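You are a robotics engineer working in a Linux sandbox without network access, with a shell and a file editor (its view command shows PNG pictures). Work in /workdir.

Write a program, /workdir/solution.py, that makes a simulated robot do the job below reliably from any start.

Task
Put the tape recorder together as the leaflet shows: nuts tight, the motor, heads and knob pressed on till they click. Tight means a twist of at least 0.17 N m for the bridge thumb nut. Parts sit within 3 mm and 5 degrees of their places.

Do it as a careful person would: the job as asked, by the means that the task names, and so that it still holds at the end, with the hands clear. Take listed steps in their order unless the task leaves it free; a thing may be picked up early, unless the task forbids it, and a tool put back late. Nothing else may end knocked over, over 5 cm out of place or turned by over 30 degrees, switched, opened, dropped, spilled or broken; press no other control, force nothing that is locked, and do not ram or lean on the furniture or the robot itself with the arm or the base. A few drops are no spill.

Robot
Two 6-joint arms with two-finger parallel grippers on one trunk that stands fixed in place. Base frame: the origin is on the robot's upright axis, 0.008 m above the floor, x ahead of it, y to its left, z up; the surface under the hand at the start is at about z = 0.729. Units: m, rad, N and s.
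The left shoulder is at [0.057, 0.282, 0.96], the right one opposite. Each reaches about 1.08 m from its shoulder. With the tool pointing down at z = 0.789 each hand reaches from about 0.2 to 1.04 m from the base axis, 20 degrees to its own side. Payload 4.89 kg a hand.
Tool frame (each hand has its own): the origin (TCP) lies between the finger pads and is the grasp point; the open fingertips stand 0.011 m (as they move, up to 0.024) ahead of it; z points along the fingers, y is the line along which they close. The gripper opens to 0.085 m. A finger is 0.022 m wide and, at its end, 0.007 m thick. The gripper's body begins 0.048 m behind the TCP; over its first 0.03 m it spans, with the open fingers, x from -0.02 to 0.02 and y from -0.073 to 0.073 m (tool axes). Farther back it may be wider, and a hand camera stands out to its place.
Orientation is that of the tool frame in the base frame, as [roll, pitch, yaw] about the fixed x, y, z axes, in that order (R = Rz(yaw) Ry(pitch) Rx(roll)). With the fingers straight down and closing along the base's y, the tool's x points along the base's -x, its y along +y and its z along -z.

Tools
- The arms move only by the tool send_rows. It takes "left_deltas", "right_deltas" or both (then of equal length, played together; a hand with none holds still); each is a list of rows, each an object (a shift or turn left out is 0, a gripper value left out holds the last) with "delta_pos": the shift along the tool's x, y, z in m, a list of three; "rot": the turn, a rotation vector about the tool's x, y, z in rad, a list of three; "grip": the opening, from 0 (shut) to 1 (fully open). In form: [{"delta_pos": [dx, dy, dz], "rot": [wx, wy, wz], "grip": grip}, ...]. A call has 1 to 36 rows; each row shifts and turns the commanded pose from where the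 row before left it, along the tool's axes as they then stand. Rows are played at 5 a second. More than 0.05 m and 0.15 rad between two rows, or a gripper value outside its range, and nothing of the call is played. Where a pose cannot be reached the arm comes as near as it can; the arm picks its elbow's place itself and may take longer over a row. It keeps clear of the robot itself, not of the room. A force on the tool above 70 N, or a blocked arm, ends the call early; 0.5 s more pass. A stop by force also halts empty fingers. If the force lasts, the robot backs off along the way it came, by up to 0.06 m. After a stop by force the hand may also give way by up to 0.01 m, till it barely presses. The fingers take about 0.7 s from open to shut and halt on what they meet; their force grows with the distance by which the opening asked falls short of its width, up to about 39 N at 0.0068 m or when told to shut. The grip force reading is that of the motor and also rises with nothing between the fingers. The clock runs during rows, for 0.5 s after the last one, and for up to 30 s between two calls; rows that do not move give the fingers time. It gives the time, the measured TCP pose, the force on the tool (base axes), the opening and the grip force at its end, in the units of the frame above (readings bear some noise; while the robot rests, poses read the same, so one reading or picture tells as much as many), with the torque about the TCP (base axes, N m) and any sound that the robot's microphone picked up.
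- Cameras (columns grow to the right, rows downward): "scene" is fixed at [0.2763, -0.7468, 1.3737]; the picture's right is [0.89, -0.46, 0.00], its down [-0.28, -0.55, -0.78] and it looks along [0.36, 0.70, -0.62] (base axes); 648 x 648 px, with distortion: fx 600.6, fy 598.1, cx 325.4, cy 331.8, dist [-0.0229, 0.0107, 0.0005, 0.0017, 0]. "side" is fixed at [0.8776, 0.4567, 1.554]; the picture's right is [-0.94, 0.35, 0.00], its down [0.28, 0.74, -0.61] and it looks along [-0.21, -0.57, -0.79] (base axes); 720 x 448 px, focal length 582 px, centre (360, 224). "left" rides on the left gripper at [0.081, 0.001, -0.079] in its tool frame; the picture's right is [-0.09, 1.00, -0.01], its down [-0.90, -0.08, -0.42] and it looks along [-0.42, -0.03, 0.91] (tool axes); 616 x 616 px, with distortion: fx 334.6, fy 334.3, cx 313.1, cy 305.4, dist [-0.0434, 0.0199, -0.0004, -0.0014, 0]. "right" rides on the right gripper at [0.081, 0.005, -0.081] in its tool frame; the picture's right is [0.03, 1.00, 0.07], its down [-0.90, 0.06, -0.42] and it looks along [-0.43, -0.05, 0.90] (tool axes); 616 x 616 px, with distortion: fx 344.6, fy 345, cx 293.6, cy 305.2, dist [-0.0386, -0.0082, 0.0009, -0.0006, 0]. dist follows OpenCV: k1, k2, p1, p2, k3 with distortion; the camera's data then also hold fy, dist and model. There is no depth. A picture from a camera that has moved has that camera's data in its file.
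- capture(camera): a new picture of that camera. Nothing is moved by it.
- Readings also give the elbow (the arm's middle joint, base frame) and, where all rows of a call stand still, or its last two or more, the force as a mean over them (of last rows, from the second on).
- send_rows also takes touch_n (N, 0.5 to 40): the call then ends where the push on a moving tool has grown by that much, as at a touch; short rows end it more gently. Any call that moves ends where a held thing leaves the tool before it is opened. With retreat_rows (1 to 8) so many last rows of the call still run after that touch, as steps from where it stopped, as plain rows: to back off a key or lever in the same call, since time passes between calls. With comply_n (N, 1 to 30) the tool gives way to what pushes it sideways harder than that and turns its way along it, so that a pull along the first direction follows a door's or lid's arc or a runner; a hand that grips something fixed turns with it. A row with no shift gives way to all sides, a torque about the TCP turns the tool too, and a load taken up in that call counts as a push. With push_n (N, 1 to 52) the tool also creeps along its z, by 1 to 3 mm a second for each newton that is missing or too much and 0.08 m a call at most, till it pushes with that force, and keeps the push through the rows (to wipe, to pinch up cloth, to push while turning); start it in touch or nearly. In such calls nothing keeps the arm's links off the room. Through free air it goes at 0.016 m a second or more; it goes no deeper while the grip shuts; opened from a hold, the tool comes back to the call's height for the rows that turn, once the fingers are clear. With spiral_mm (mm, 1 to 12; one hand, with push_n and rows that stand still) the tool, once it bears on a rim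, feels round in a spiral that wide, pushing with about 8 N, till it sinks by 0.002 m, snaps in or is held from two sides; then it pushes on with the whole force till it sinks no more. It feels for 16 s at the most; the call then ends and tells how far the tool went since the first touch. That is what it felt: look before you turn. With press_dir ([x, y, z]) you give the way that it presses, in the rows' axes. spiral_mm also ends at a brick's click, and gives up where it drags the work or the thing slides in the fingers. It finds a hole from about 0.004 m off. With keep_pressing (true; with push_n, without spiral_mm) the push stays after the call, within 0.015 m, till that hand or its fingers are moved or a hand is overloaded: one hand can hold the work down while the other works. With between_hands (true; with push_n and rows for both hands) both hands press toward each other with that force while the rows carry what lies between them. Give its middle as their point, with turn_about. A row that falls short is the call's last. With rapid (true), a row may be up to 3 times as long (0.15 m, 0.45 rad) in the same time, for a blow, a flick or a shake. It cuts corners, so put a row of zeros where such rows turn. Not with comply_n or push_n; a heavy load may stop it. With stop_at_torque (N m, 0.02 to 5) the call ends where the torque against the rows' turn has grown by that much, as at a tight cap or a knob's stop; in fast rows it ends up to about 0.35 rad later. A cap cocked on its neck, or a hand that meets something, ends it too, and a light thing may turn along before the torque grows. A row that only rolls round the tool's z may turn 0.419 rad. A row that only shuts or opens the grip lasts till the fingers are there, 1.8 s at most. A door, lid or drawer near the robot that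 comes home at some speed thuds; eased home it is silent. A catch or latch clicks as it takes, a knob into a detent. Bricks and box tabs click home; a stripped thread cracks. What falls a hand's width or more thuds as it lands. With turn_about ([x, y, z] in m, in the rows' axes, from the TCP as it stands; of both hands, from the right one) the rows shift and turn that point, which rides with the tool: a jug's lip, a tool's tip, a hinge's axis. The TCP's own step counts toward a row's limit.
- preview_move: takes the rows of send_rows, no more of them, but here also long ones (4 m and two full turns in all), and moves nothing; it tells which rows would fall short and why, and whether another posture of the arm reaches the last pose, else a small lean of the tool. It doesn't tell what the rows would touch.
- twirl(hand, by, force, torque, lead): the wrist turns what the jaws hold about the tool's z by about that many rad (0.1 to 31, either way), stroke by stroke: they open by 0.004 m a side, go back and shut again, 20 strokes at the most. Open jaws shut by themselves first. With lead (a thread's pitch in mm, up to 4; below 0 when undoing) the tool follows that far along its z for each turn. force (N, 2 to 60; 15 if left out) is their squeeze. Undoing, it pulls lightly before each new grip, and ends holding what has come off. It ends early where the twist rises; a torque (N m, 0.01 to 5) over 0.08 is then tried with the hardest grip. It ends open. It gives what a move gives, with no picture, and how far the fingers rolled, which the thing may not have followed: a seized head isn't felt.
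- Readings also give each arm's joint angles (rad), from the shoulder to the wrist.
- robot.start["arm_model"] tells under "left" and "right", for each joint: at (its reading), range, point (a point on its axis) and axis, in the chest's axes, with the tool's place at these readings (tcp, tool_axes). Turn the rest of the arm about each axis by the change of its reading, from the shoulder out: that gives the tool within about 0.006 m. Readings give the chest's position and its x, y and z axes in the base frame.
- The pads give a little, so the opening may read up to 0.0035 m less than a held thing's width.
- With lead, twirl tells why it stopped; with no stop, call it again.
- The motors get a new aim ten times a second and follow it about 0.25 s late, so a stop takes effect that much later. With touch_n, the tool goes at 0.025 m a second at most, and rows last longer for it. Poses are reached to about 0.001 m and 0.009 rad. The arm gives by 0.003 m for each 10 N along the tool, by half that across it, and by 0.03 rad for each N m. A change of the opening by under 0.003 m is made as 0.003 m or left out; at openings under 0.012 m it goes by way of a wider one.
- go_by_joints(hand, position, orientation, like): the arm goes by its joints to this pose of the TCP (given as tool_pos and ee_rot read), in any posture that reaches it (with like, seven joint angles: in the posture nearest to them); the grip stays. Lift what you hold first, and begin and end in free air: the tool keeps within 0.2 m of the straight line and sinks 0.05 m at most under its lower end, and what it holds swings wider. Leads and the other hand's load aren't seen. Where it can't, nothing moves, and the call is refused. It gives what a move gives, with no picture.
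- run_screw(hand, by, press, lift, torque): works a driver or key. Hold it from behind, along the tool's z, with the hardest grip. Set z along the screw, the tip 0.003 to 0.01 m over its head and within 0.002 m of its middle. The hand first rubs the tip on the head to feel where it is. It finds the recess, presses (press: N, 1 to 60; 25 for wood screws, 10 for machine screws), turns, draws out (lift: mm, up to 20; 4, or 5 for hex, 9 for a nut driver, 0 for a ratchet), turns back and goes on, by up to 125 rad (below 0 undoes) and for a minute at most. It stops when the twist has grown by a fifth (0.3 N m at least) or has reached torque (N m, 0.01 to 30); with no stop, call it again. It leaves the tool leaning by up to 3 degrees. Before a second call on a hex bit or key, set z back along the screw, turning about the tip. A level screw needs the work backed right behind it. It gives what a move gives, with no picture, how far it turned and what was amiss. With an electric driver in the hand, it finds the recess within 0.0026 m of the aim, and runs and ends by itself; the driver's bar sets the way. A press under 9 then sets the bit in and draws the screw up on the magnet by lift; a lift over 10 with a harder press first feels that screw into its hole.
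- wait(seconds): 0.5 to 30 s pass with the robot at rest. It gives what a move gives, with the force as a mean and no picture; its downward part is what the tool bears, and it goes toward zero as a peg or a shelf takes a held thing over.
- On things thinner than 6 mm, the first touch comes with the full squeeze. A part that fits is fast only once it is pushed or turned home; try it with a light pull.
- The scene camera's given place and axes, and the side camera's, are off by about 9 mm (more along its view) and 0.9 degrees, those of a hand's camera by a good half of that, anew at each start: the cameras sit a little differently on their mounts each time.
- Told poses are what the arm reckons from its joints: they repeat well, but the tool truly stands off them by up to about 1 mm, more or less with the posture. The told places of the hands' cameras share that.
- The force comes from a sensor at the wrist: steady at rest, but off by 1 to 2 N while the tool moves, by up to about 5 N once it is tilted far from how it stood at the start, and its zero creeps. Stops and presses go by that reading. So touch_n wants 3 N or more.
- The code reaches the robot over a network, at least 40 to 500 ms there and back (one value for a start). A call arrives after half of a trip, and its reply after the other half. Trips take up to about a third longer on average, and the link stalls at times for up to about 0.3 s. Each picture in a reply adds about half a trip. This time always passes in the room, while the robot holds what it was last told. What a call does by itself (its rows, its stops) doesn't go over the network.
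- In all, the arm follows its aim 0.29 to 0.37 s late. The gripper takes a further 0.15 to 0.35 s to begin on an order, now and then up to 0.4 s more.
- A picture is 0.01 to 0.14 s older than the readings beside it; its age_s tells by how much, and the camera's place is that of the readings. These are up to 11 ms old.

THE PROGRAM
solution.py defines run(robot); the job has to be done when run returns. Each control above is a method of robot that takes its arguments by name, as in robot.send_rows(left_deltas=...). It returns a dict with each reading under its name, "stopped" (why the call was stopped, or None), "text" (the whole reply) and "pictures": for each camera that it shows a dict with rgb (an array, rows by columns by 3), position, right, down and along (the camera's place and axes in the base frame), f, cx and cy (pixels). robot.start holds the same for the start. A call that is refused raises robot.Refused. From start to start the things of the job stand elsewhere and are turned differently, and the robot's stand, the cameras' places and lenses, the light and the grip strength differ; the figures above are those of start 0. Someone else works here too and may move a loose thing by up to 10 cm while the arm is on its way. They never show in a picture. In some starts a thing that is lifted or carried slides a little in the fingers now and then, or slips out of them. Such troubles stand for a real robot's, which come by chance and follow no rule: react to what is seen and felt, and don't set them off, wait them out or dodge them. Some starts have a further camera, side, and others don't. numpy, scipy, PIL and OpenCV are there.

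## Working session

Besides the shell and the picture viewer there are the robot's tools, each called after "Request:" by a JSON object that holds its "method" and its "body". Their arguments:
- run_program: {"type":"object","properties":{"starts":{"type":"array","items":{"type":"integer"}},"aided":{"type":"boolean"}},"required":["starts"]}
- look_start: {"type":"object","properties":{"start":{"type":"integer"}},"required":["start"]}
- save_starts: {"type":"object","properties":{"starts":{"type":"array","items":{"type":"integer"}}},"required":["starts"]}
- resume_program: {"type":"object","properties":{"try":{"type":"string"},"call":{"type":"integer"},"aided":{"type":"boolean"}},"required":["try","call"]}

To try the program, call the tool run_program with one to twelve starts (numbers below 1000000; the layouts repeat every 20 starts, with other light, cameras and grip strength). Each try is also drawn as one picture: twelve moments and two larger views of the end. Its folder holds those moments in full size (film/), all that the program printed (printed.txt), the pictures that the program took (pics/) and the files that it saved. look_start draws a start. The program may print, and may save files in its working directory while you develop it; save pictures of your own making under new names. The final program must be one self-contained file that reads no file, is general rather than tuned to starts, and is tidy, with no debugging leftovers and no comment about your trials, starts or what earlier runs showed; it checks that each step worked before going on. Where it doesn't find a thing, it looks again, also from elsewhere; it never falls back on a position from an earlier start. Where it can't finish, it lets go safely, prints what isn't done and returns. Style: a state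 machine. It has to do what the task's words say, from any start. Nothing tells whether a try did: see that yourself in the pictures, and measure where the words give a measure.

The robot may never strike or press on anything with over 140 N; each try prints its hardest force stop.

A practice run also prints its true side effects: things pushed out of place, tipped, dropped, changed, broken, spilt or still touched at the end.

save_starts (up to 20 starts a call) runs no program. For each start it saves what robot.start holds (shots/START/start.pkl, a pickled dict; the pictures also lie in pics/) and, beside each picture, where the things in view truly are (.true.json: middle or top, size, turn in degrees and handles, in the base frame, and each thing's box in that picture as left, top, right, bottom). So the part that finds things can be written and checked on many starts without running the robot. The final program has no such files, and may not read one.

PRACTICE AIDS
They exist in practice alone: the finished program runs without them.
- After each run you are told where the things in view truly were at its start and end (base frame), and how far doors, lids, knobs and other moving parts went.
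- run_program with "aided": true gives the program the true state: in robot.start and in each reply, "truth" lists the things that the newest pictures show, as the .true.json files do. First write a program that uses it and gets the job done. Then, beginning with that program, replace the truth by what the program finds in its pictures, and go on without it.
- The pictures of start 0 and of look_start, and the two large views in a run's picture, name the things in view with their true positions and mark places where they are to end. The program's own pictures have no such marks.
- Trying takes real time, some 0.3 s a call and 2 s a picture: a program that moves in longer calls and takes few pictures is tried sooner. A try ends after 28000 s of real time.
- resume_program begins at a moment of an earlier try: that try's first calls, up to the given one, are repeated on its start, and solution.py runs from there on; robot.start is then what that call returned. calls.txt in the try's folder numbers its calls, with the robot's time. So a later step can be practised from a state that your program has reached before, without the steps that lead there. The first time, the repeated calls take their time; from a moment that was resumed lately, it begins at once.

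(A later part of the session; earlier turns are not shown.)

```bash
cd /workdir && cat parts/50_bench.py parts/60_planning.py
```

```text
# --------------------------------------------------------------------------------------------------------- the bench

WORK_MIDDLE = np.array([0.72, 0.0, 0.735])  # where the first look is aimed
MAP_CELL, MAP_SPAN = 0.005, 0.7
LEAST_SCORE, SURE_SCORE = 0.18, 0.36


def distance_from(cells):
    return cv2.distanceTransform((~cells).astype(np.uint8), cv2.DIST_L2, 5) * MAP_CELL


class Bench:
    """What is known of the work place: the case, the loose and the fitted parts, the mat and what else stands about."""

    def __init__(self):
        self.level, self.scale = WORK_MIDDLE[2], 1.0
        self.assembly, self.loose, self.leads, self.decoys = [], [], [], []
        self.shunned = []  # tool poses at which something went wrong
        self.boards = self.fringes = np.empty((0, 3))
        steps = np.arange(-round(MAP_SPAN / MAP_CELL), round(MAP_SPAN / MAP_CELL) + 1) * MAP_CELL
        self.map_points = WORK_MIDDLE * (1, 1, 0) + steps[:, None, None] * X + steps[:, None] * Y
        self.bare = np.zeros(self.map_points.shape[:2], bool)
        self.mat = self.bare.copy()

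    @property
    def case(self):
        return self.assembly[0]

    @property
    def things(self):
        return self.assembly + self.loose

    def shape(self, kind):
        return Shape(kind.pieces, self.scale)

    def holder(self, step):
        return next(thing for thing in self.assembly if thing.kind is step.holder)

    def seat(self, step):
        return self.holder(step).frame @ pose(np.array([*step.place, step.level]) * self.scale * MM)

    def track_case(self, views, blockers=()):
        """Follows the case, which may have shifted, with all that is on it; tells whether the views show it."""
        case = self.case

        def fitted(guess):
            seen = fit(case.at(guess), views, (3, 3, 0.3, 0.1, 0.1, 2), [*self.assembly[1:], *blockers])
            things = [thing.at(seen.frame @ inverse(case.frame) @ thing.frame) for thing in self.assembly]
            return support(things, views, blockers), things

        def follow(frame):
            frame = pose((*frame[:2, 3], self.level), turn(UP * heading(frame[:3, 0])))
            guesses = [frame @ pose((x, y, 0)) for x, y in itertools.product((0, -0.0025, 0.0025), repeat=2)]
            share, things = max(map(fitted, guesses), key=lambda entry: entry[0])
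            found = share > 0.3 and frame[:3, 0] @ case.frame[:3, 0] > 0
            for thing, seen in zip(self.assembly, things if found else ()):
                thing.frame = seen.frame
            return found

        if follow(case.frame):
            return True
        moved = find_case(views, case.frame[:3, 3], 0.13, [self.scale])[0]
        return moved.score > 0.1 and follow(moved.frame)

    def cell(self, place):
        return tuple(np.clip(np.rint((place - self.map_points[0, 0]).T[:2] / MAP_CELL).astype(int), 0, len(self.bare) - 1))

    def around(self, place, radius):
        return np.linalg.norm((self.map_points - place)[..., :2], axis=2) < radius

    def footprints(self, things, margin=0.0):
        covered = np.zeros(self.bare.shape, np.uint8)
        for thing in things:
            cells = (thing.corners - self.map_points[0, 0])[:, 1::-1] / MAP_CELL
            cv2.fillConvexPoly(covered, cv2.convexHull(np.rint(cells).astype(np.int32)), 1)
        return distance_from(covered > 0) <= margin

    def bare_in(self, views):
        """The cells of the map where some view shows the bare table."""
        points, bare = self.map_points + UP * self.level, np.zeros_like(self.bare)
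        for view in views:
            colours = cv2.GaussianBlur(view.image / view.arm.mat_colour.astype(np.float32), (0, 0), 1.5)
            _, saturation, brightness = cv2.split(cv2.cvtColor(colours, cv2.COLOR_RGB2HSV))
            slope = np.hypot(*np.gradient(np.log(brightness + 0.15)))
            plain = (saturation < 0.09) & (brightness > 0.45) & (brightness < 1.45) & (slope < FAINT)
            _, labels, sizes, _ = cv2.connectedComponentsWithStats(cv2.erode(plain.astype(np.uint8), np.ones((3, 3))))
            wide = ((sizes[:, cv2.CC_STAT_AREA] > 5000)[labels] & (labels > 0)).astype(np.uint8)
            steep = unit(view.eye - points)[..., 2] > 0.5
            bare |= steep & (cv2.remap(wide, view.project(points).astype(np.float32), None, cv2.INTER_NEAREST) > 0)
        return bare

    def chart(self, views):
        """Maps the bare stretches of the table, the mat that the case stands on, and the leaflet."""
        self.bare = self.bare_in(views) | self.footprints([self.case], 0.02)
        open_ground = cv2.morphologyEx(self.bare.astype(np.uint8), cv2.MORPH_OPEN, np.ones((7, 7)))
        labels = cv2.connectedComponents(open_ground, connectivity=4)[1]
        outline = cv2.minAreaRect(cv2.findNonZero((labels == labels[self.cell(self.case.middle)]).astype(np.uint8)))
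        self.mat = cv2.fillConvexPoly(0 * open_ground, np.rint(cv2.boxPoints(outline)).astype(np.int32), 1) > 0
        self.boards = self.fringes = np.empty((0, 3))
        for board, fringe in leaning_boards(standing_points(views, self.level), self.level):
            if self.bare[self.cell(board[:len(board) // 3])].mean() < 0.7:
                self.boards, self.fringes = np.vstack([self.boards, board]), np.vstack([self.fringes, fringe])

    def search(self, kinds, views, region, every_rest):
        """Candidates for the kinds that lie on the table, in a region of the map."""
        shapes, seen = {kind: self.shape(kind) for kind in kinds}, {kind: [] for kind in kinds}
        region = region & ~self.footprints([thing for thing in self.things if thing.kind is not BRIDGE])
        for stride, group in ((1, [kind for kind in shapes if kind is not BRIDGE]), (2, set(shapes) & {BRIDGE})):
            size = 0.11 * stride
            for tile in np.unique(np.rint(self.map_points[region] / size), axis=0) if group else ():
                place = tile * size + UP * (self.level + 0.01)
                for view in nearest_views(views, place + COMPASS * size / 2.5, 3 * stride):
                    patch = Overhead(view, place, size / 2 + 0.005, 0.05 * stride, (0.8 + 0.2 * stride) * MM, stride)
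                    for kind in group:
                        rests = kind.rests if every_rest else kind.rests[:1]
                        seen[kind] += sightings(patch, kind, shapes[kind], rests, self.level)
        leaflet = np.zeros_like(region)
        leaflet[self.cell(np.vstack([self.boards, self.fringes]))] = True
        found, depths = [], distance_from(self.bare_in(views)) * (distance_from(leaflet) > 0.012)

        def weighed(thing):
            """A sighting counts for less by the leaflet, or unless the views agree that a spot of its size is covered."""
            suits = thing.kind is BRIDGE or 0.2 < depths[self.cell(thing.middle)] / thing.shape.extent < 1.8
            return thing if suits else replace(thing, score=0.6 * thing.score)

        for kind, things in seen.items():
            things = thin_out([weighed(thing) for thing in things if region[self.cell(thing.middle)]], 50)
            things = [thing for thing in things if self.is_new(thing)]
            things = things[:2] if kind is BRIDGE else [weighed(grade(thing, views, self.assembly)) for thing in things[:20]]
            found += [weighed(refine(thing, views, self.assembly, 1)) for thing in thin_out(things, 4) if thing.score > 0.1]
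        return sorted(found, key=lambda thing: -thing.score)

    def rummage(self, kind, views, region, start):
        """Candidates for a kind, turned any way and borne by anything, tile by tile from a place outward."""
        shape = self.shape(kind)
        stride, size = (2, 0.15) if shape.extent > 0.03 else (1, 0.09)
        start = np.array([*start[:2], self.level])
        tiles = np.unique(np.rint((self.map_points[region] - start) / size) * (size, size, 0), axis=0)
        for tile, height in itertools.product(sorted(tiles, key=np.linalg.norm), (0.022, 0.06)):
            places = lattice(start + tile + UP * height, (size / 2, size / 2, 0.019), (0.5 + stride) * MM)
            places = places[region[self.cell(places)]]
            gaps = self.gaps(places, shape.extent)
            places = places[(gaps > 0.0035) & (gaps < shape.extent)]
            near = nearest_views(views, places[::len(places) // 50], 4) if len(places) > 50 else []
            space = near and Space(places, near, shape, (0.8 + 0.2 * stride) * MM, stride)
            if space and any(patch.has(kind.key_paint) for patch in space.patches):
                found = thin_out([space.best(Thing(kind, shape, pose(axes=axes))) for axes in any_turns(kind)], 8)
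                for thing in thin_out([grade(thing, views, self.things) for thing in found], 2):
                    if thing.score > 0.08:
                        near = nearest_views(views, thing.corners[::3], 4, self.things)
                        yield refine(propped(thing, near, self.things), views, self.things, 4)

    def gaps(self, points, reach):
        """How far each point is from the table or a known thing, where that is less than the reach."""
        gaps = points[:, 2] - self.level
        for thing in self.things:
            near = np.linalg.norm(points - thing.middle, axis=1) < thing.shape.extent + reach
            gaps[near] = np.minimum(gaps[near], thing.shape.distances(apply(inverse(thing.frame), points[near])).min(axis=1))
        return gaps

    def take_stock(self, wanted, views, region):
        """Adds the wanted kinds, one of each entry, to the loose parts: first what is plain to see, then the rest."""
        wanted = list(wanted)
        for every_rest, least in ((False, SURE_SCORE), (True, LEAST_SCORE)):
            self.leads = self.search(wanted, views, region, every_rest)
            for thing in self.leads:
                if thing.score > least and thing.kind in wanted and self.is_new(thing):
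                    wanted.remove(thing.kind)
                    self.loose.append(thing)
        self.bare |= self.footprints([thing for thing in self.loose if thing.kind is not BRIDGE], 0.011)

    def seek(self, kind, views, region, start):
        """Looks harder for one part, which may lie any way and on anything, and notes the leads."""
        lying, others = self.search([kind], views, region, True), []
        if all(thing.score < SURE_SCORE for thing in lying):
            for thing in filter(self.is_new, self.rummage(kind, views, region, start)):
                others.append(thing)
                if thing.score > SURE_SCORE:
                    break
        self.leads = thin_out(lying + thin_out(others, 2), 4) + self.leads

    def follow_lead(self, kind):
        """Counts the next lead to a kind among the loose parts, as a doubtful one, till a close look tells more."""
        for lead in self.leads:
            if lead.kind is kind and lead.score > 0.8 * LEAST_SCORE and self.is_new(lead):
                self.leads.remove(lead)
                self.loose.append(replace(lead, score=LEAST_SCORE))
                return self.loose[-1]
        return None

    def is_new(self, thing):
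        """Whether no known thing fills the place that this one needs, and no close look has ruled it out."""
        for other in self.things:
            small, large = sorted((thing, other), key=lambda each: each.shape.extent)
            depths = large.shape.distances(apply(inverse(large.frame) @ small.frame, small.shape.spots)).min(axis=1)
            if (depths < -0.8 * MM).mean() > 0.2 or np.linalg.norm(thing.middle - other.middle) < 0.009:
                return False
        return not any(decoy.kind is thing.kind and apart(decoy.middle, thing.middle) < 0.005 for decoy in self.decoys)

    def roomy_spots(self, part):
        """Places on the bare mat, well apart, where the part can be set down."""
        others = self.footprints([thing for thing in self.things if thing is not part])
        room = np.minimum(distance_from(others | ~self.bare | ~self.mat), 0.055)
        merit = np.where(room > part.shape.extent + 0.008, room, -1.0) if part.kind is not BRIDGE else room
        merit = merit - 0.04 * np.linalg.norm(self.map_points - (0.6, 0, 0), axis=2)
        spots = []
        while len(spots) < 8 and merit.max() > -0.5:
            spots.append(self.map_points[np.unravel_index(merit.argmax(), merit.shape)] + UP * self.level)
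            merit[self.around(spots[-1], 0.07)] = -1
        return spots


# ---------------------------------------------------------------------------------------------------------- planning

HALF_PAD = 0.011
WRIST_RADIUS = 0.065
PICK_PLAY, CRAMPED_PLAY, PUT_PLAY = 0.012, 0.004, 0.006  # how much wider than a part the fingers open
UPRIGHT = 28 * DEG
SET_DOWN_COST = 3.0
TRAVEL_HEIGHT = 0.095  # of an empty hand above the table; it clears the case's spindles


class Room:
    """The things around the hand as points, and what it costs to stand among them."""

    def __init__(self, bench, without=None):
        self.bench, self.level = bench, bench.level
        points = [bench.boards]
        for thing in bench.things:
            if thing is not without:
                shape = thing.shape
                points += [thing.corners, apply(thing.frame, shape.spots)]
                if thing.kind in (CASE, BRIDGE):
                    grid = np.array([(x, y, 1) for x in np.linspace(-1, 1, 17) for y in np.linspace(-1, 1, 11)])
                    points.append(apply(thing.frame, shape.middles[0] + grid * shape.halves[0]))
        self.points = np.vstack(points)
        before_mat = bench.mat.any(axis=0) & ~np.maximum.accumulate(bench.mat, axis=0)
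        unknown = ~bench.bare & ~before_mat & ~bench.footprints(bench.loose, 0.006)
        beside_mat = bench.map_points[::3, ::3][(unknown & (distance_from(bench.mat) > 0.06))[::3, ::3]]
        clutter = [bench.map_points[unknown & bench.mat] + UP * 0.008, beside_mat + UP * 0.04, beside_mat + UP * 0.09]
        self.clutter = np.vstack([np.vstack(clutter) + UP * bench.level, bench.fringes])

    def tops(self):
        """A map of the highest thing near each place."""
        tops, points = np.full(self.bench.bare.shape, self.level), np.vstack([self.points, self.clutter + UP * 0.025])
        points = points[points[:, 2] < self.level + TRAVEL_HEIGHT]
        np.maximum.at(tops, self.bench.cell(points), points[:, 2])
        return cv2.dilate(tops, cv2.getStructuringElement(cv2.MORPH_ELLIPSE, (9, 9)))

    def raised(self, tool, load=None):
        """The tool pose lifted clear of everything below it. A load, given in the tool's frame, is kept low."""
        points, tops = apply(tool, hand_shape(0.05).edge_points), self.level + TRAVEL_HEIGHT
        if load:
            points = np.vstack([points, apply(tool, load.corners)])
            tops = np.maximum(self.tops[self.bench.cell(points)], self.level + 0.8 * load.shape.height) + 0.012
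        return shifted(tool, UP * max(0.0, (tops - points[:, 2]).max()))

    def way(self, arm, goal, hand, load):
        """Poses that lead up and across to above the goal; nearer to the robot where the leaflet or the reach asks for it."""
        for detour in np.outer((0, 0.02, 0.05, 0.08, 0.12), UP - X):
            ends = [self.raised(tool, load) for tool in (arm.tool, goal)]
            line = arm.route(*[shifted(tool, detour) for tool in ends], 0.014 if load else 0.04)
            line = [arm.within_reach(tool, 0.003) for tool in line]
            if load and not detour.any():
                needed = np.array([self.raised(shifted(tool, -UP * TRAVEL_HEIGHT), load)[2, 3] for tool in line])
                needed = cv2.dilate(np.append(needed[:-1], ends[1][2, 3]), np.ones((3, 1))).ravel()
                roof = np.minimum(np.maximum.accumulate(needed), np.maximum.accumulate(needed[::-1])[::-1])
                line = [shifted(tool, UP * (height - tool[2, 3])) for tool, height in zip(line, roof)]
            if all(self.crowding(arm, tool, hand) == 0 for tool in line):
                break
        return [ends[0], *line, ends[1]] if detour.any() else line

    def clearance(self, arm, tool, hand):
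        """How near the hand and wrist come to known things; all but the fingers keep a margin besides."""
        wrist = np.array(arm.posture(tool)[1:])
        points = self.points[self.points[:, 2] > apply(tool, hand.edge_points)[:, 2].min() - 0.3 * MM]
        local = apply(inverse(tool), points)
        local = local[(np.abs(local - (0.02, 0, -0.085)) < (0.1, 0.1, 0.13)).all(axis=1)]
        margins = np.where(hand.halves[:, 1] > 0.01, 0.004, 0)
        return min((hand.distances(local) - margins).min(initial=0.02), wrist[:, 2].min() - self.level - WRIST_RADIUS,
                   np.linalg.norm(points[::3, None] - wrist, axis=2).min(initial=1) - WRIST_RADIUS)

    def crowding(self, arm, tool, hand):
        clearance = self.clearance(arm, tool, hand)
        if clearance < 0:
            return np.inf
        local = apply(inverse(tool), self.clutter)
        local = local[(np.abs(local[:, :2]) < 0.1).all(axis=1)]
        brushed = (hand.distances(local).min(axis=1) < 0.002).sum() \
            + (np.linalg.norm(self.clutter - arm.posture(tool)[2], axis=1) < WRIST_RADIUS).sum()
        return 3 * max(0.0, 1 - clearance / 0.006) ** 2 + 0.4 * np.sqrt(brushed)

    def mishaps(self, tool):
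        """How often something went wrong in a pose like this one."""
        return sum(apart(tool[:3, 3], other[:3, 3]) < 0.008 and abs(tool[2, 3] - other[2, 3]) < 0.05
                   and abs(tool[:3, 1] @ other[:3, 1]) > 0.8 for other in self.bench.shunned)

    def easiest(self, arm, tools, hand, extra=0.0):
        """The cost and the index of the best of some tool poses, with an extra cost for each; None if none will do."""
        efforts = np.array([arm.effort(tool) + 2 * self.mishaps(tool) for tool in tools]) + extra
        best = np.inf, None
        for index in efforts.argsort():
            if efforts[index] >= best[0]:
                break
            cost = efforts[index] + self.crowding(arm, tools[index], hand)
            if cost < best[0]:
                best = cost, index
        return best


@dataclass
class Grasp:
    """A way to hold a part: the tool in the part's frame, and the part's direction that is up when it is put down."""
    tool: np.ndarray
    width: float
    top: np.ndarray
    cost: float

    def hand(self, play):
        return hand_shape(self.width, self.width + play)


@dataclass
class Plan:
    """One carry of a part: to its seat, or to a place on the mat from where that is easier."""
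    cost: float
    arm: Arm = None
    grasp: Grasp = None
    pick: np.ndarray = None
    play: float = 0.0
    put: np.ndarray = None
    to_seat: bool = False


def piece_width(shape, piece, way):
    return 2 * shape.halves[piece] @ (X if shape.is_round[piece] else np.abs(np.rint(way)))


def grasp_at(shape, tip, axes, top, cost, piece=0):
    width = piece_width(shape, piece, axes[:, 1])
    return Grasp(pose(tip - axes[:, 2] * tip_reach(width), axes), width, top, cost)


def top_grasps(part):
    """Grasps from above for a part that stands upright."""
    yaws = (0,) if part.kind.is_round else (0, np.pi / part.kind.spins)
    leans, shifts = ((0,), (0, -12, 12, -24, 24)) if part.kind is BRIDGE else ((0, 15, -15, 30, -30), (0, -4, 4))
    for yaw, lean, shift in itertools.product(yaws, leans, shifts):
        rise = HALF_PAD * np.sin(lean * DEG)
        tip = turn(UP * yaw) @ (rise + shift * MM, 0, abs(rise) + part.kind.tips * part.shape.size)
        cost = abs(lean) / 15 + 0.8 * abs(shift) / max(shifts) + 0.5 * abs(np.sin(yaw))
        if not (lean and shift):
            yield grasp_at(part.shape, tip, tool_axes(yaw, lean * DEG), UP, cost)
            if part.kind is FLYWHEEL:
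                yield grasp_at(part.shape, tip + UP * 0.018, tool_axes(yaw, lean * DEG), UP, cost + 1.5, piece=1)


def side_grasps(part):
    """Slanting grasps by which a quarter turn of the hand stands up a part that lies, or lays down one that is upside down."""
    shape, up = part.shape, part.frame[2, :3]
    ledge = part.kind.ledge * shape.size
    if part.tilt > 150 * DEG:
        swing, goals = np.pi / 2, [turn(UP * yaw) @ X for yaw in full_circle(8 if part.kind.is_round else 4)]
    else:
        swing, goals = min(part.tilt, 100 * DEG), [UP]
    for goal, low, yaw in itertools.product(goals, np.array((41, 33, 25)) * DEG, (0, np.pi)):
        across = unit(np.cross(up, goal))
        top, lean = turn(across * swing) @ up, low if yaw else low - swing
        axes = np.column_stack([np.cross(across, up), across, up]) @ tool_axes(yaw, lean)
        floors = (shape.edge_points @ up).min(), ledge or (shape.edge_points @ top).min()
        depths = [max(floor + MM + HALF_PAD * abs(axes[:, 0] @ way), (ledge + 0.007) * way[2] - 0.004)
                  for floor, way in zip(floors, (up, top))]
        tip = np.linalg.solve([up, top, across], [*depths, across @ shape.middle])
        if swing - low < 60 * DEG < swing and (part.kind.is_round or np.abs(across).max() > 0.97):
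            yield grasp_at(shape, tip, axes, top, abs(abs(lean) - swing / 2))


def steep_grasps(part):
    """Grasps from above that only move a part, however it lies: across one of its pieces, or end to end."""
    shape, up = part.shape, part.frame[2, :3]
    holds = [(shape.middle, UP, shape.height, 1)] if part.kind.is_round else []
    for piece in np.flatnonzero(shape.solid):
        ways = [unit(np.cross(up, UP) + 1e-6 * X)] if shape.is_round[piece] else np.eye(3)
        holds += [(shape.middles[piece], way, piece_width(shape, piece, way), min(piece, 1)) for way in ways]
    for (middle, way, width, cost), yaw, lean in itertools.product(holds, (0, np.pi), (0, 20 * DEG, -20 * DEG)):
        if abs(way @ up) < 0.6 and 0.004 < width < FULL_GAP - PICK_PLAY:
            along = unit(np.cross(way, up))
            axes = np.column_stack([along, way, np.cross(along, way)]) @ tool_axes(yaw, lean)
            corner = np.abs(up @ axes[:, :2]) @ (HALF_PAD, width / 2 + 0.012)
            deepest = min((middle @ up - (shape.edge_points @ up).min() - MM - corner) / -(axes[:, 2] @ up), 0.01)
            for depth, shift in itertools.product({deepest, min(deepest, 2 * MM)}, (0, -0.005, 0.005)):
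                tool = pose(middle + axes @ (shift, 0, depth - tip_reach(width)), axes)
                inside = hand_shape(width).distances(apply(inverse(tool), shape.edge_points)).min() < -0.3 * MM
                if depth > 0 and not inside:
                    yield Grasp(tool, width, up, cost + abs(lean) + 100 * (abs(shift) + deepest - depth + apart(middle, UP) / 3))


class Planner:
    """Chooses the arm, the grasp and the turn of the hand for a part's next carry."""

    def __init__(self, bench, arms, part, seat):
        self.bench, self.arms, self.part, self.seat = bench, arms, part, seat
        self.room, self.spots = Room(bench, part), bench.roomy_spots(part)
        self.seat_costs = {arm: min(self.reach(arm, seat, grasp, PUT_PLAY)[0] + grasp.cost for grasp in top_grasps(part))
                           for arm in arms}

    def reach(self, arm, frame, grasp, play):
        """The cost and the tool's pose for holding the part in a pose; one that stands may be spun."""
        spins = full_circle(self.part.kind.spins if frame[2, 2] > np.cos(UPRIGHT) else 1)
        tools = [frame @ pose(axes=turn(UP * spin)) @ grasp.tool for spin in spins]
        cost, index = self.room.easiest(arm, tools, grasp.hand(play))
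        return cost, tools[index or 0]

    def pick(self, arm, grasp, cost):
        """The start of a plan: how the part is picked up, with the fingers less open where it is cramped."""
        plans = []
        for play, extra in ((PICK_PLAY, 0), (CRAMPED_PLAY, 1.5)):
            reach_cost, tool = self.reach(arm, self.part.frame, grasp, play)
            plans.append(Plan(cost + extra + reach_cost, arm, grasp, tool, play))
        return min(plans, key=lambda plan: plan.cost)

    def onward(self, frame):
        """What the rest of the way to the seat would cost from a pose on the mat."""
        part = self.part.at(frame)
        if part.tilt < UPRIGHT:
            above = pose(part.middle + UP * 0.02, tool_axes(0))
            return min(arm.effort(above) + self.seat_costs[arm] for arm in self.arms)
        picks = [self.reach(arm, frame, grasp, PICK_PLAY)[0] + grasp.cost for arm in self.arms for grasp in side_grasps(part)]
        return min(picks, default=1) + round(part.tilt / (np.pi / 2)) * SET_DOWN_COST + min(self.seat_costs.values())

    def set_down(self, arm, grasp, limit=np.inf):
        """The cost and the tool's pose for setting the part down on the mat, with what it costs from there on."""
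        axes = Rotation.align_vectors([UP], [grasp.top])[0].as_matrix()
        least = round(angle_between(grasp.top, UP) / (np.pi / 2)) * SET_DOWN_COST + min(self.seat_costs.values())
        frames = [resting_pose(self.part.shape, turn(UP * yaw) @ axes, spot)
                  for spot in self.spots for yaw in full_circle(12)]
        efforts = [arm.effort(frame @ grasp.tool) + apart(frame[:3, 3], self.part.middle) for frame in frames]
        best = np.inf, None
        for index in np.argsort(efforts):
            if efforts[index] + least + 0.3 >= min(best[0], limit):
                break
            frame, tool = frames[index], frames[index] @ grasp.tool
            covered = self.bench.footprints([self.part.at(frame)]) & ~self.bench.bare
            cost = efforts[index] + self.room.crowding(arm, tool, grasp.hand(PICK_PLAY)) + np.sqrt(covered.sum())
            free = self.part.shape.distances(apply(inverse(frame), self.room.points)).min() > 0.008
            if free and cost + least < min(best[0], limit):
                best = min(best, (cost + self.onward(frame), tool), key=lambda entry: entry[0])
        return best

    def plan(self, current_arm):
        """The cheapest plan; its cost is infinite if there is none."""
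        upright, best, picks = self.part.tilt < UPRIGHT, Plan(np.inf), []
        grasps = [(grasp, upright) for grasp in (top_grasps if upright else side_grasps)(self.part)]
        for (grasp, fits), arm in itertools.product(grasps + [(grasp, False) for grasp in steep_grasps(self.part)], self.arms):
            cost = grasp.cost + 0.3 * (arm is not current_arm)
            if cost + (0 if fits else SET_DOWN_COST) < best.cost:
                pick = self.pick(arm, grasp, cost)
                put_cost, put = self.reach(arm, self.seat, grasp, PUT_PLAY) if fits else (np.inf, None)
                picks.append(pick)
                if pick.cost + put_cost < best.cost:
                    best = replace(pick, cost=pick.cost + put_cost, put=put, to_seat=True)
        for pick in sorted(picks, key=lambda plan: plan.cost + plan.grasp.top @ self.part.frame[2, :3] * SET_DOWN_COST):
            cost = pick.cost + SET_DOWN_COST
            put_cost, put = self.set_down(pick.arm, pick.grasp, best.cost - cost) if cost < best.cost else (np.inf, None)
            if cost + put_cost < best.cost:
                best = replace(pick, cost=cost + put_cost, put=put)
        return best
```

```bash
cd /workdir && cat dev/tail.py && grep -n "bridge" runs/022_start217/trace.txt | cut -c1-260 | head -60
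```

```text
import pickle, sys, time, traceback
np.set_printoptions(precision=1, suppress=True, linewidth=250)
_NAMES={'case':CASE,'head bridge':BRIDGE,'flywheel':FLYWHEEL,'motor':MOTOR,'platter':PLATTER,'nut':NUT,'guide':GUIDE,'knob':KNOB,'idler':IDLER,'pinch':ROLLER,'erase':ERASE_HEAD,'play':PLAY_HEAD,'full':FULL_REEL,'empty':EMPTY_REEL}
_KINDS={k.name:k for k in _NAMES.values()}
def snapshot(j,state):
    b=j.bench;T=lambda L:[(t.kind.name,t.frame.copy(),t.score) for t in L];p=j.plan
    return dict(state=state.name,level=b.level,scale=b.scale,bare=np.packbits(b.bare),mat=np.packbits(b.mat),boards=b.boards.astype(np.float16),fringes=b.fringes.astype(np.float16),assembly=T(b.assembly),loose=T(b.loose),decoys=T(b.decoys),leads=T(b.leads),shunned=list(b.shunned),
        arms=[(a.camera_fix,a.mat_colour,a.held_gap,a.clicked) for a in j.arms],arm=j.arms.index(j.arm),steps=[LEAFLET.index(s) for s in j.steps],part=b.loose.index(j.part) if j.part in b.loose else None,
        plan=p and p.arm and (p.cost,j.arms.index(p.arm),vars(p.grasp).copy(),p.pick,p.play,p.put,p.to_seat),extra={k:v for k,v in vars(j).items() if k not in('robot','bench','arms','arm','steps','tries','views','part','plan')})
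def restore(j,s):
    b=j.bench;b.level,b.scale,b.boards=s['level'],s['scale'],s['boards'].astype(float);b.fringes=s.get('fringes',s['boards'][:0]).astype(float);U=lambda x:np.unpackbits(x)[:b.bare.size].reshape(b.bare.shape)>0;b.bare,b.mat=U(s['bare']),U(s['mat'])
    b.shunned=s.get('shunned',[])
    for k in('assembly','loose','decoys','leads'): setattr(b,k,[Thing(_KINDS[n],b.shape(_KINDS[n]),f.copy(),*(x or [.5])) for n,f,*x in s.get(k,[])])
    for a,v in zip(j.arms,s['arms']): a.camera_fix,a.mat_colour,a.held_gap,a.clicked=v
    j.arm=j.arms[s['arm']];j.steps=[LEAFLET[i] for i in s['steps']];j.part=None if s['part'] is None else b.loose[s['part']];vars(j).update(s['extra'])
    if s['plan']: c,a,g,*r=s['plan'];j.plan=Plan(c,j.arms[a],Grasp(**g),*(r if len(r)==4 else (r[0],.012,*r[1:])))
    return State[s['state']]
NOTES=[]
def note(*a): NOTES.append(' '.join(str(x) for x in a))
def mm(v): return '('+' '.join('%.1f'%(1000*x) for x in v)+')'
def dg(R): return '<'+' '.join('%.1f'%x for x in turn_vector(R[:3,:3])/DEG)+'>'
def wrap(owner,name,before=None,after=None):
    get,put=(owner.get,owner.__setitem__) if isinstance(owner,dict) else (lambda n:getattr(owner,n),lambda n,f:setattr(owner,n,f))
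    f=get(name)
    def g(*a,**k):
        m=before(*a,**k) if before else None
        r=f(*a,**k)
        if after: after(r,m,*a,**k)
        return r
    put(name,g)
def instrument(G):
    caller=lambda:sys._getframe(3).f_code.co_name
    def fitted(r,m,t,views,*a,**k):
        c=caller()
        if c in('aim','grasp','check','feel_load'):
            R=(views[-1].tool if views and c!='check' else np.eye(4))[:3,:3];note('fit',t.kind.name[:4],mm(R.T@(t.middle-m.middle)),dg(R.T@t.frame[:3,:3]@m.frame[:3,:3].T@R))
    wrap(G,'fit',lambda t,*a,**k:t.at(t.frame.copy()),fitted)
    wrap(G,'grade',None,lambda r,m,*a,**k:caller() in('grasp','check','calibrate','aim') and note('s%.2f'%r.score))
    wrap(G,'in_fingers',None,lambda r,m,t,v:note('held s%.2f'%r[0],mm(v.tool[:3,:3].T@(r[1].middle-t.middle))))
    wrap(G,'locate',None,lambda r,m,t,*a:note('loc s%.2f'%r.score,mm(r.middle-t.middle),'tilt %.0f'%(r.tilt/DEG),'turn %.0f'%(np.linalg.norm(turn_vector(r.frame[:3,:3]@t.frame[:3,:3].T))/DEG)))
    wrap(Bench,'track_case',lambda j,*a:j.case.frame.copy(),lambda r,m,j,v,bl=():note('case',mm((j.case.frame-m)[:3,3]),'%.1f'%(turn_vector(m[:3,:3].T@j.case.frame[:3,:3])[2]/DEG),'s%.2f'%support(j.assembly,v,bl),'' if r else 'LOST'))
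    wrap(Planner,'plan',lambda *a:time.process_time(),lambda p,m,s,*a:note('plan %.1f'%p.cost,*([p.arm.side,'seat' if p.to_seat else 'mat','g%.1f'%p.grasp.cost,'lean %.0f>%.0f'%(np.arccos(-p.pick[2,2])/DEG,np.arccos(min(1,-p.put[2,2]))/DEG)] if p.arm else []),'%.0fs'%(time.process_time()-m)))
    wrap(Arm,'sink',None,lambda r,m,a,*x,**k:note('sink %.1f%s'%(r*1000,'T' if a.stopped else '')))
    wrap(Arm,'settle',lambda a,g:a.robot.count,lambda r,m,a,g:note('settle%d'%(a.robot.count-m),mm((a.tool-g)[:3,3])))
    def sent(r,z,a,rows,**k):
        if 'push_n' in k: note('%s%d dz%.1f F%s%s'%('spiral' if 'spiral_mm' in k else 'push',k['push_n'],(a.tool[2,3]-z)*1000,a.force.round(0),' CLICK' if a.clicked else ''))
        if 'torque' in a.stopped or k.get('stop_at_torque',0)>.15: note('tq%.2f%s@%d'%(k['stop_at_torque'],'!' if a.stopped else '-',a.robot.count))
        if a.stopped and not any(w in a.stopped for w in('as was asked','torque grew','it sank')): note('STOP',a.stopped[:90])
    wrap(Arm,'send',lambda a,*x,**k:a.tool[2,3],sent)
    def heard(a,reply):
        if reply.get('heard'): note('HEARD',reply['heard'])
        for k,v in reply.items():
            if 'out of reach' in k or 'block' in k: note('REACH',k[:12],v)
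        if 'left the tool' in (reply['stopped'] or ''): note('SLIP',np.round(reply[a.side+'_tool_pos'],3).tolist())
    wrap(Arm,'read',heard)
    wrap(Bench,'take_stock',lambda b,*a:len(b.loose),lambda r,n,b,w,*a:w and note('stock',len(w),*['%s %.2f%s'%(t.kind.name[:4],t.score,'' if len(w)>2 else mm(t.middle)+' t%.0f'%(t.tilt/DEG)) for t in b.loose[n:]]))
    wrap(Bench,'seek',lambda b,*a:(len(b.loose),time.process_time()),lambda r,n,b,*a:note('seek %.0fs'%(time.process_time()-n[1]),*['%.2f%s t%.0f'%(t.score,mm(t.middle-UP*b.level),t.tilt/DEG) for t in b.leads[:4]]))
def against_truth(j):
    truth=getattr(j.robot,'truth',None);p=j.part
    ts=[t for t in truth or [] if p and next((k for n,k in _NAMES.items() if n in t['name']),None) is p.kind]
    if ts:
        t=min(ts,key=lambda t:apart(t['centre'],p.middle));return ' TRUE %s t%d y%d'%(mm(np.array(t['centre'])-p.middle),t['tilt'],wrapped(t['yaw']*DEG-heading(p.frame[:3,0]))/DEG if not p.kind.is_round else 0)
    return ''
def run(robot):
    robot=Recorder(robot);instrument(Job.run.__globals__);j=Job(robot);state=State.FIND_CASE;out=open('trace.txt','w');snaps=open('snaps.pkl','wb');odd=[]
    if RESUME: state=restore(j,pickle.loads(RESUME))
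    try:
        while state is not State.END:
            n=robot.count;pickle.dump((n,snapshot(j,state)),snaps);snaps.flush();name=j.steps[0].kind.name if j.steps else '-';robot.truth=None
            nxt=j.advance(state)
            print('%d t%.0f %s %s>%s:'%(n,robot.time,name,state.name,nxt.name),'; '.join(NOTES)+against_truth(j),file=out,flush=True)
            if nxt.name in('HUNT','RECOVER','PRESS') or nxt.name=='INSPECT' and state.name not in('CHOOSE','SET_DOWN') or nxt.name=='TAKE_STOCK' and state.name!='CALIBRATE': odd.append('%s:%s>%s%s'%(name,state.name,nxt.name,'(slip)' if 'SLIP' in ' '.join(NOTES) else ''))
            NOTES.clear();state=nxt
            if len(LEAFLET)-len(j.steps)>=UNTIL and state is State.CHOOSE: state=State.LEAVE
    except Exception:
        print(NOTES,traceback.format_exc()[-700:],file=out,flush=True);print(traceback.format_exc()[-400:])
    print('left',len(j.steps),'t%.0f'%robot.time,' '.join('%s*%d'%x if x[1]>1 else x[0] for x in Counter(odd).items()))
37:277 t500 bridge CHOOSE>INSPECT: 
38:277 t512 bridge INSPECT>GRASP: loc s0.45 (-0.1 -0.2 0.4) tilt 1 turn 0; plan 0.2 right seat g0.0 lean 1>0 0s TRUE (-0.0 -0.3 -1.5) t0 y0
39:285 t527 bridge GRASP>AIM: fit brid (0.0 0.2 -0.1) <0.1 -0.1 0.0>; s0.44 TRUE (0.1 -0.2 7.4) t0 y0
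40:293 t531 bridge AIM>HUNT: SLIP [0.569, 0.04, 0.855] TRUE (-14.1 -12.4 -82.4) t14 y52
41:295 t551 bridge HUNT>CHOOSE: case (-0.2 0.3 0.1) 0.0 s0.69 ; seek 9s 0.37(554.7 28.4 17.2) t14 0.33(447.4 34.5 7.8) t0 0.28(448.0 35.4 8.7) t178 0.24(720.8 -263.9 7.0) t1
42:307 t551 bridge CHOOSE>INSPECT: 
43:307 t574 bridge INSPECT>GRASP: loc s0.34 (-0.0 -0.1 0.0) tilt 14 turn 0; plan 5.1 right mat g1.3 lean 0>0 3s TRUE (0.3 -0.3 -1.8) t14 y0
44:315 t589 bridge GRASP>RECOVER: fit brid (-0.1 -0.3 0.1) <-0.1 -0.0 0.1>; s0.34 TRUE (1.2 0.0 -1.6) t14 y0
45:321 t591 bridge RECOVER>INSPECT:  TRUE (1.2 0.0 -1.6) t14 y0
46:322 t602 bridge INSPECT>GRASP: loc s0.31 (0.9 0.3 -0.2) tilt 14 turn 0; plan 5.7 right mat g2.0 lean 0>0 3s TRUE (0.3 -0.2 -1.4) t14 y0
47:330 t617 bridge GRASP>RECOVER: fit brid (0.1 -0.3 0.1) <-0.1 -0.2 0.1>; s0.34 TRUE (0.4 -1.0 -1.4) t14 y0
48:336 t618 bridge RECOVER>INSPECT:  TRUE (0.4 -1.0 -1.4) t14 y0
49:337 t630 bridge INSPECT>GRASP: loc s0.32 (1.1 -1.0 -0.1) tilt 14 turn 1; plan 5.9 right mat g2.2 lean 0>0 3s TRUE (-0.7 0.1 -1.3) t14 y0
50:345 t645 bridge GRASP>RECOVER: fit brid (0.1 -0.2 0.1) <-0.3 -0.3 -0.2>; s0.38 TRUE (-0.6 0.2 -1.2) t13 y0
51:351 t646 bridge RECOVER>INSPECT:  TRUE (-0.6 0.2 -1.2) t14 y0
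52:352 t658 bridge INSPECT>GRASP: loc s0.32 (-0.0 0.2 0.1) tilt 14 turn 0; plan 6.1 right mat g2.4 lean 20>20 2s TRUE (-0.5 -0.0 -1.2) t14 y0
53:360 t676 bridge GRASP>SET_DOWN: fit brid (0.0 -0.1 0.1) <-0.2 -0.2 -0.0>; s0.37 TRUE (-0.5 -0.9 6.8) t14 y0
54:368 t688 bridge SET_DOWN>INSPECT: sink 4.1T TRUE (-1.1 1.9 -6.7) t0 y0
55:373 t707 bridge INSPECT>GRASP: loc s0.51 (-1.0 2.3 -5.3) tilt 1 turn 14; plan 3.2 left seat g0.8 lean 1>0 0s TRUE (-0.1 -0.3 -1.4) t0 y0
56:383 t725 bridge GRASP>AIM: fit brid (0.1 -0.3 0.1) <0.1 -0.2 0.1>; s0.40 TRUE (-0.1 -1.0 6.7) t0 y0
57:391 t729 bridge AIM>HUNT: SLIP [0.676, 0.143, 0.858] TRUE (4.8 53.0 -90.3) t0 y-16
58:393 t748 bridge HUNT>CHOOSE: case (0.7 -0.0 -0.4) -0.1 s0.68 ; seek 10s 0.42(658.8 188.2 11.7) t0 0.16(628.4 204.3 7.7) t18 0.33(447.4 34.5 7.8) t0 0.28(448.0 35.4 8.7) t178
59:405 t748 bridge CHOOSE>INSPECT: 
60:405 t771 bridge INSPECT>GRASP: loc s0.51 (-0.3 0.1 -0.2) tilt 1 turn 1; plan 4.5 left mat g1.3 lean 0>0 2s TRUE (-0.5 -0.3 -1.0) t0 y0
61:413 t784 bridge GRASP>RECOVER: fit brid (0.1 -0.0 0.1) <0.1 -0.3 0.0>; s0.57 TRUE (-0.5 -0.4 -0.9) t0 y0
62:419 t785 bridge RECOVER>INSPECT:  TRUE (-0.5 -0.4 -0.9) t0 y0
63:420 t798 bridge INSPECT>GRASP: loc s0.52 (-0.0 -0.1 0.1) tilt 0 turn 0; plan 5.3 left mat g2.0 lean 0>0 2s TRUE (-0.5 -0.3 -1.0) t0 y0
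64:428 t810 bridge GRASP>RECOVER: fit brid (-0.1 -0.1 0.0) <-0.0 -0.2 -0.0>; s0.48 TRUE (-1.4 -0.3 -1.0) t0 y0
65:434 t812 bridge RECOVER>INSPECT:  TRUE (-1.4 -0.3 -1.0) t0 y0
66:435 t824 bridge INSPECT>GRASP: loc s0.49 (-0.9 0.3 0.4) tilt 0 turn 0; plan 5.0 left mat g1.8 lean 20>20 2s TRUE (-0.5 -0.6 -1.3) t0 y0
67:443 t840 bridge GRASP>SET_DOWN: fit brid (0.1 0.1 0.2) <0.1 -0.1 0.1>; s0.49 TRUE (-0.5 -0.6 4.9) t0 y0
68:451 t847 bridge SET_DOWN>RECOVER:  TRUE (32.5 30.4 19.9) t15 y55
69:454 t848 bridge RECOVER>SET_DOWN:  TRUE (32.5 30.4 39.9) t13 y55
70:455 t858 bridge SET_DOWN>INSPECT: sink 6.1T TRUE (-0.0 -0.2 -3.3) t0 y-1
71:460 t870 bridge INSPECT>GRASP: loc s0.54 (0.8 0.7 -2.0) tilt 1 turn 1; plan 0.1 left seat g0.0 lean 1>0 0s TRUE (-0.8 -0.8 -1.3) t0 y0
72:468 t888 bridge GRASP>AIM: fit brid (0.3 -0.1 0.1) <-0.1 0.1 0.0>; s0.38 TRUE (-0.4 -0.9 5.7) t0 y0
73:476 t903 bridge AIM>INSERT: case (-0.4 -0.1 -0.0) -0.0 s0.72 ; case (0.3 0.1 0.1) 0.0 s0.74 ; held s0.47 (0.2 -0.2 -0.0) TRUE (0.2 -0.4 -0.7) t1 y0
74:485 t912 bridge INSERT>CHECK: settle3 (-0.5 -0.1 0.5); sink 2.7 TRUE (-0.1 -0.3 -1.0) t0 y0
75:490 t925 bridge CHECK>CHOOSE: case (0.3 0.1 0.2) -0.1 s0.72 ; fit brid (-0.3 -0.0 0.4) <0.1 -0.7 -0.2>; s0.43
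```

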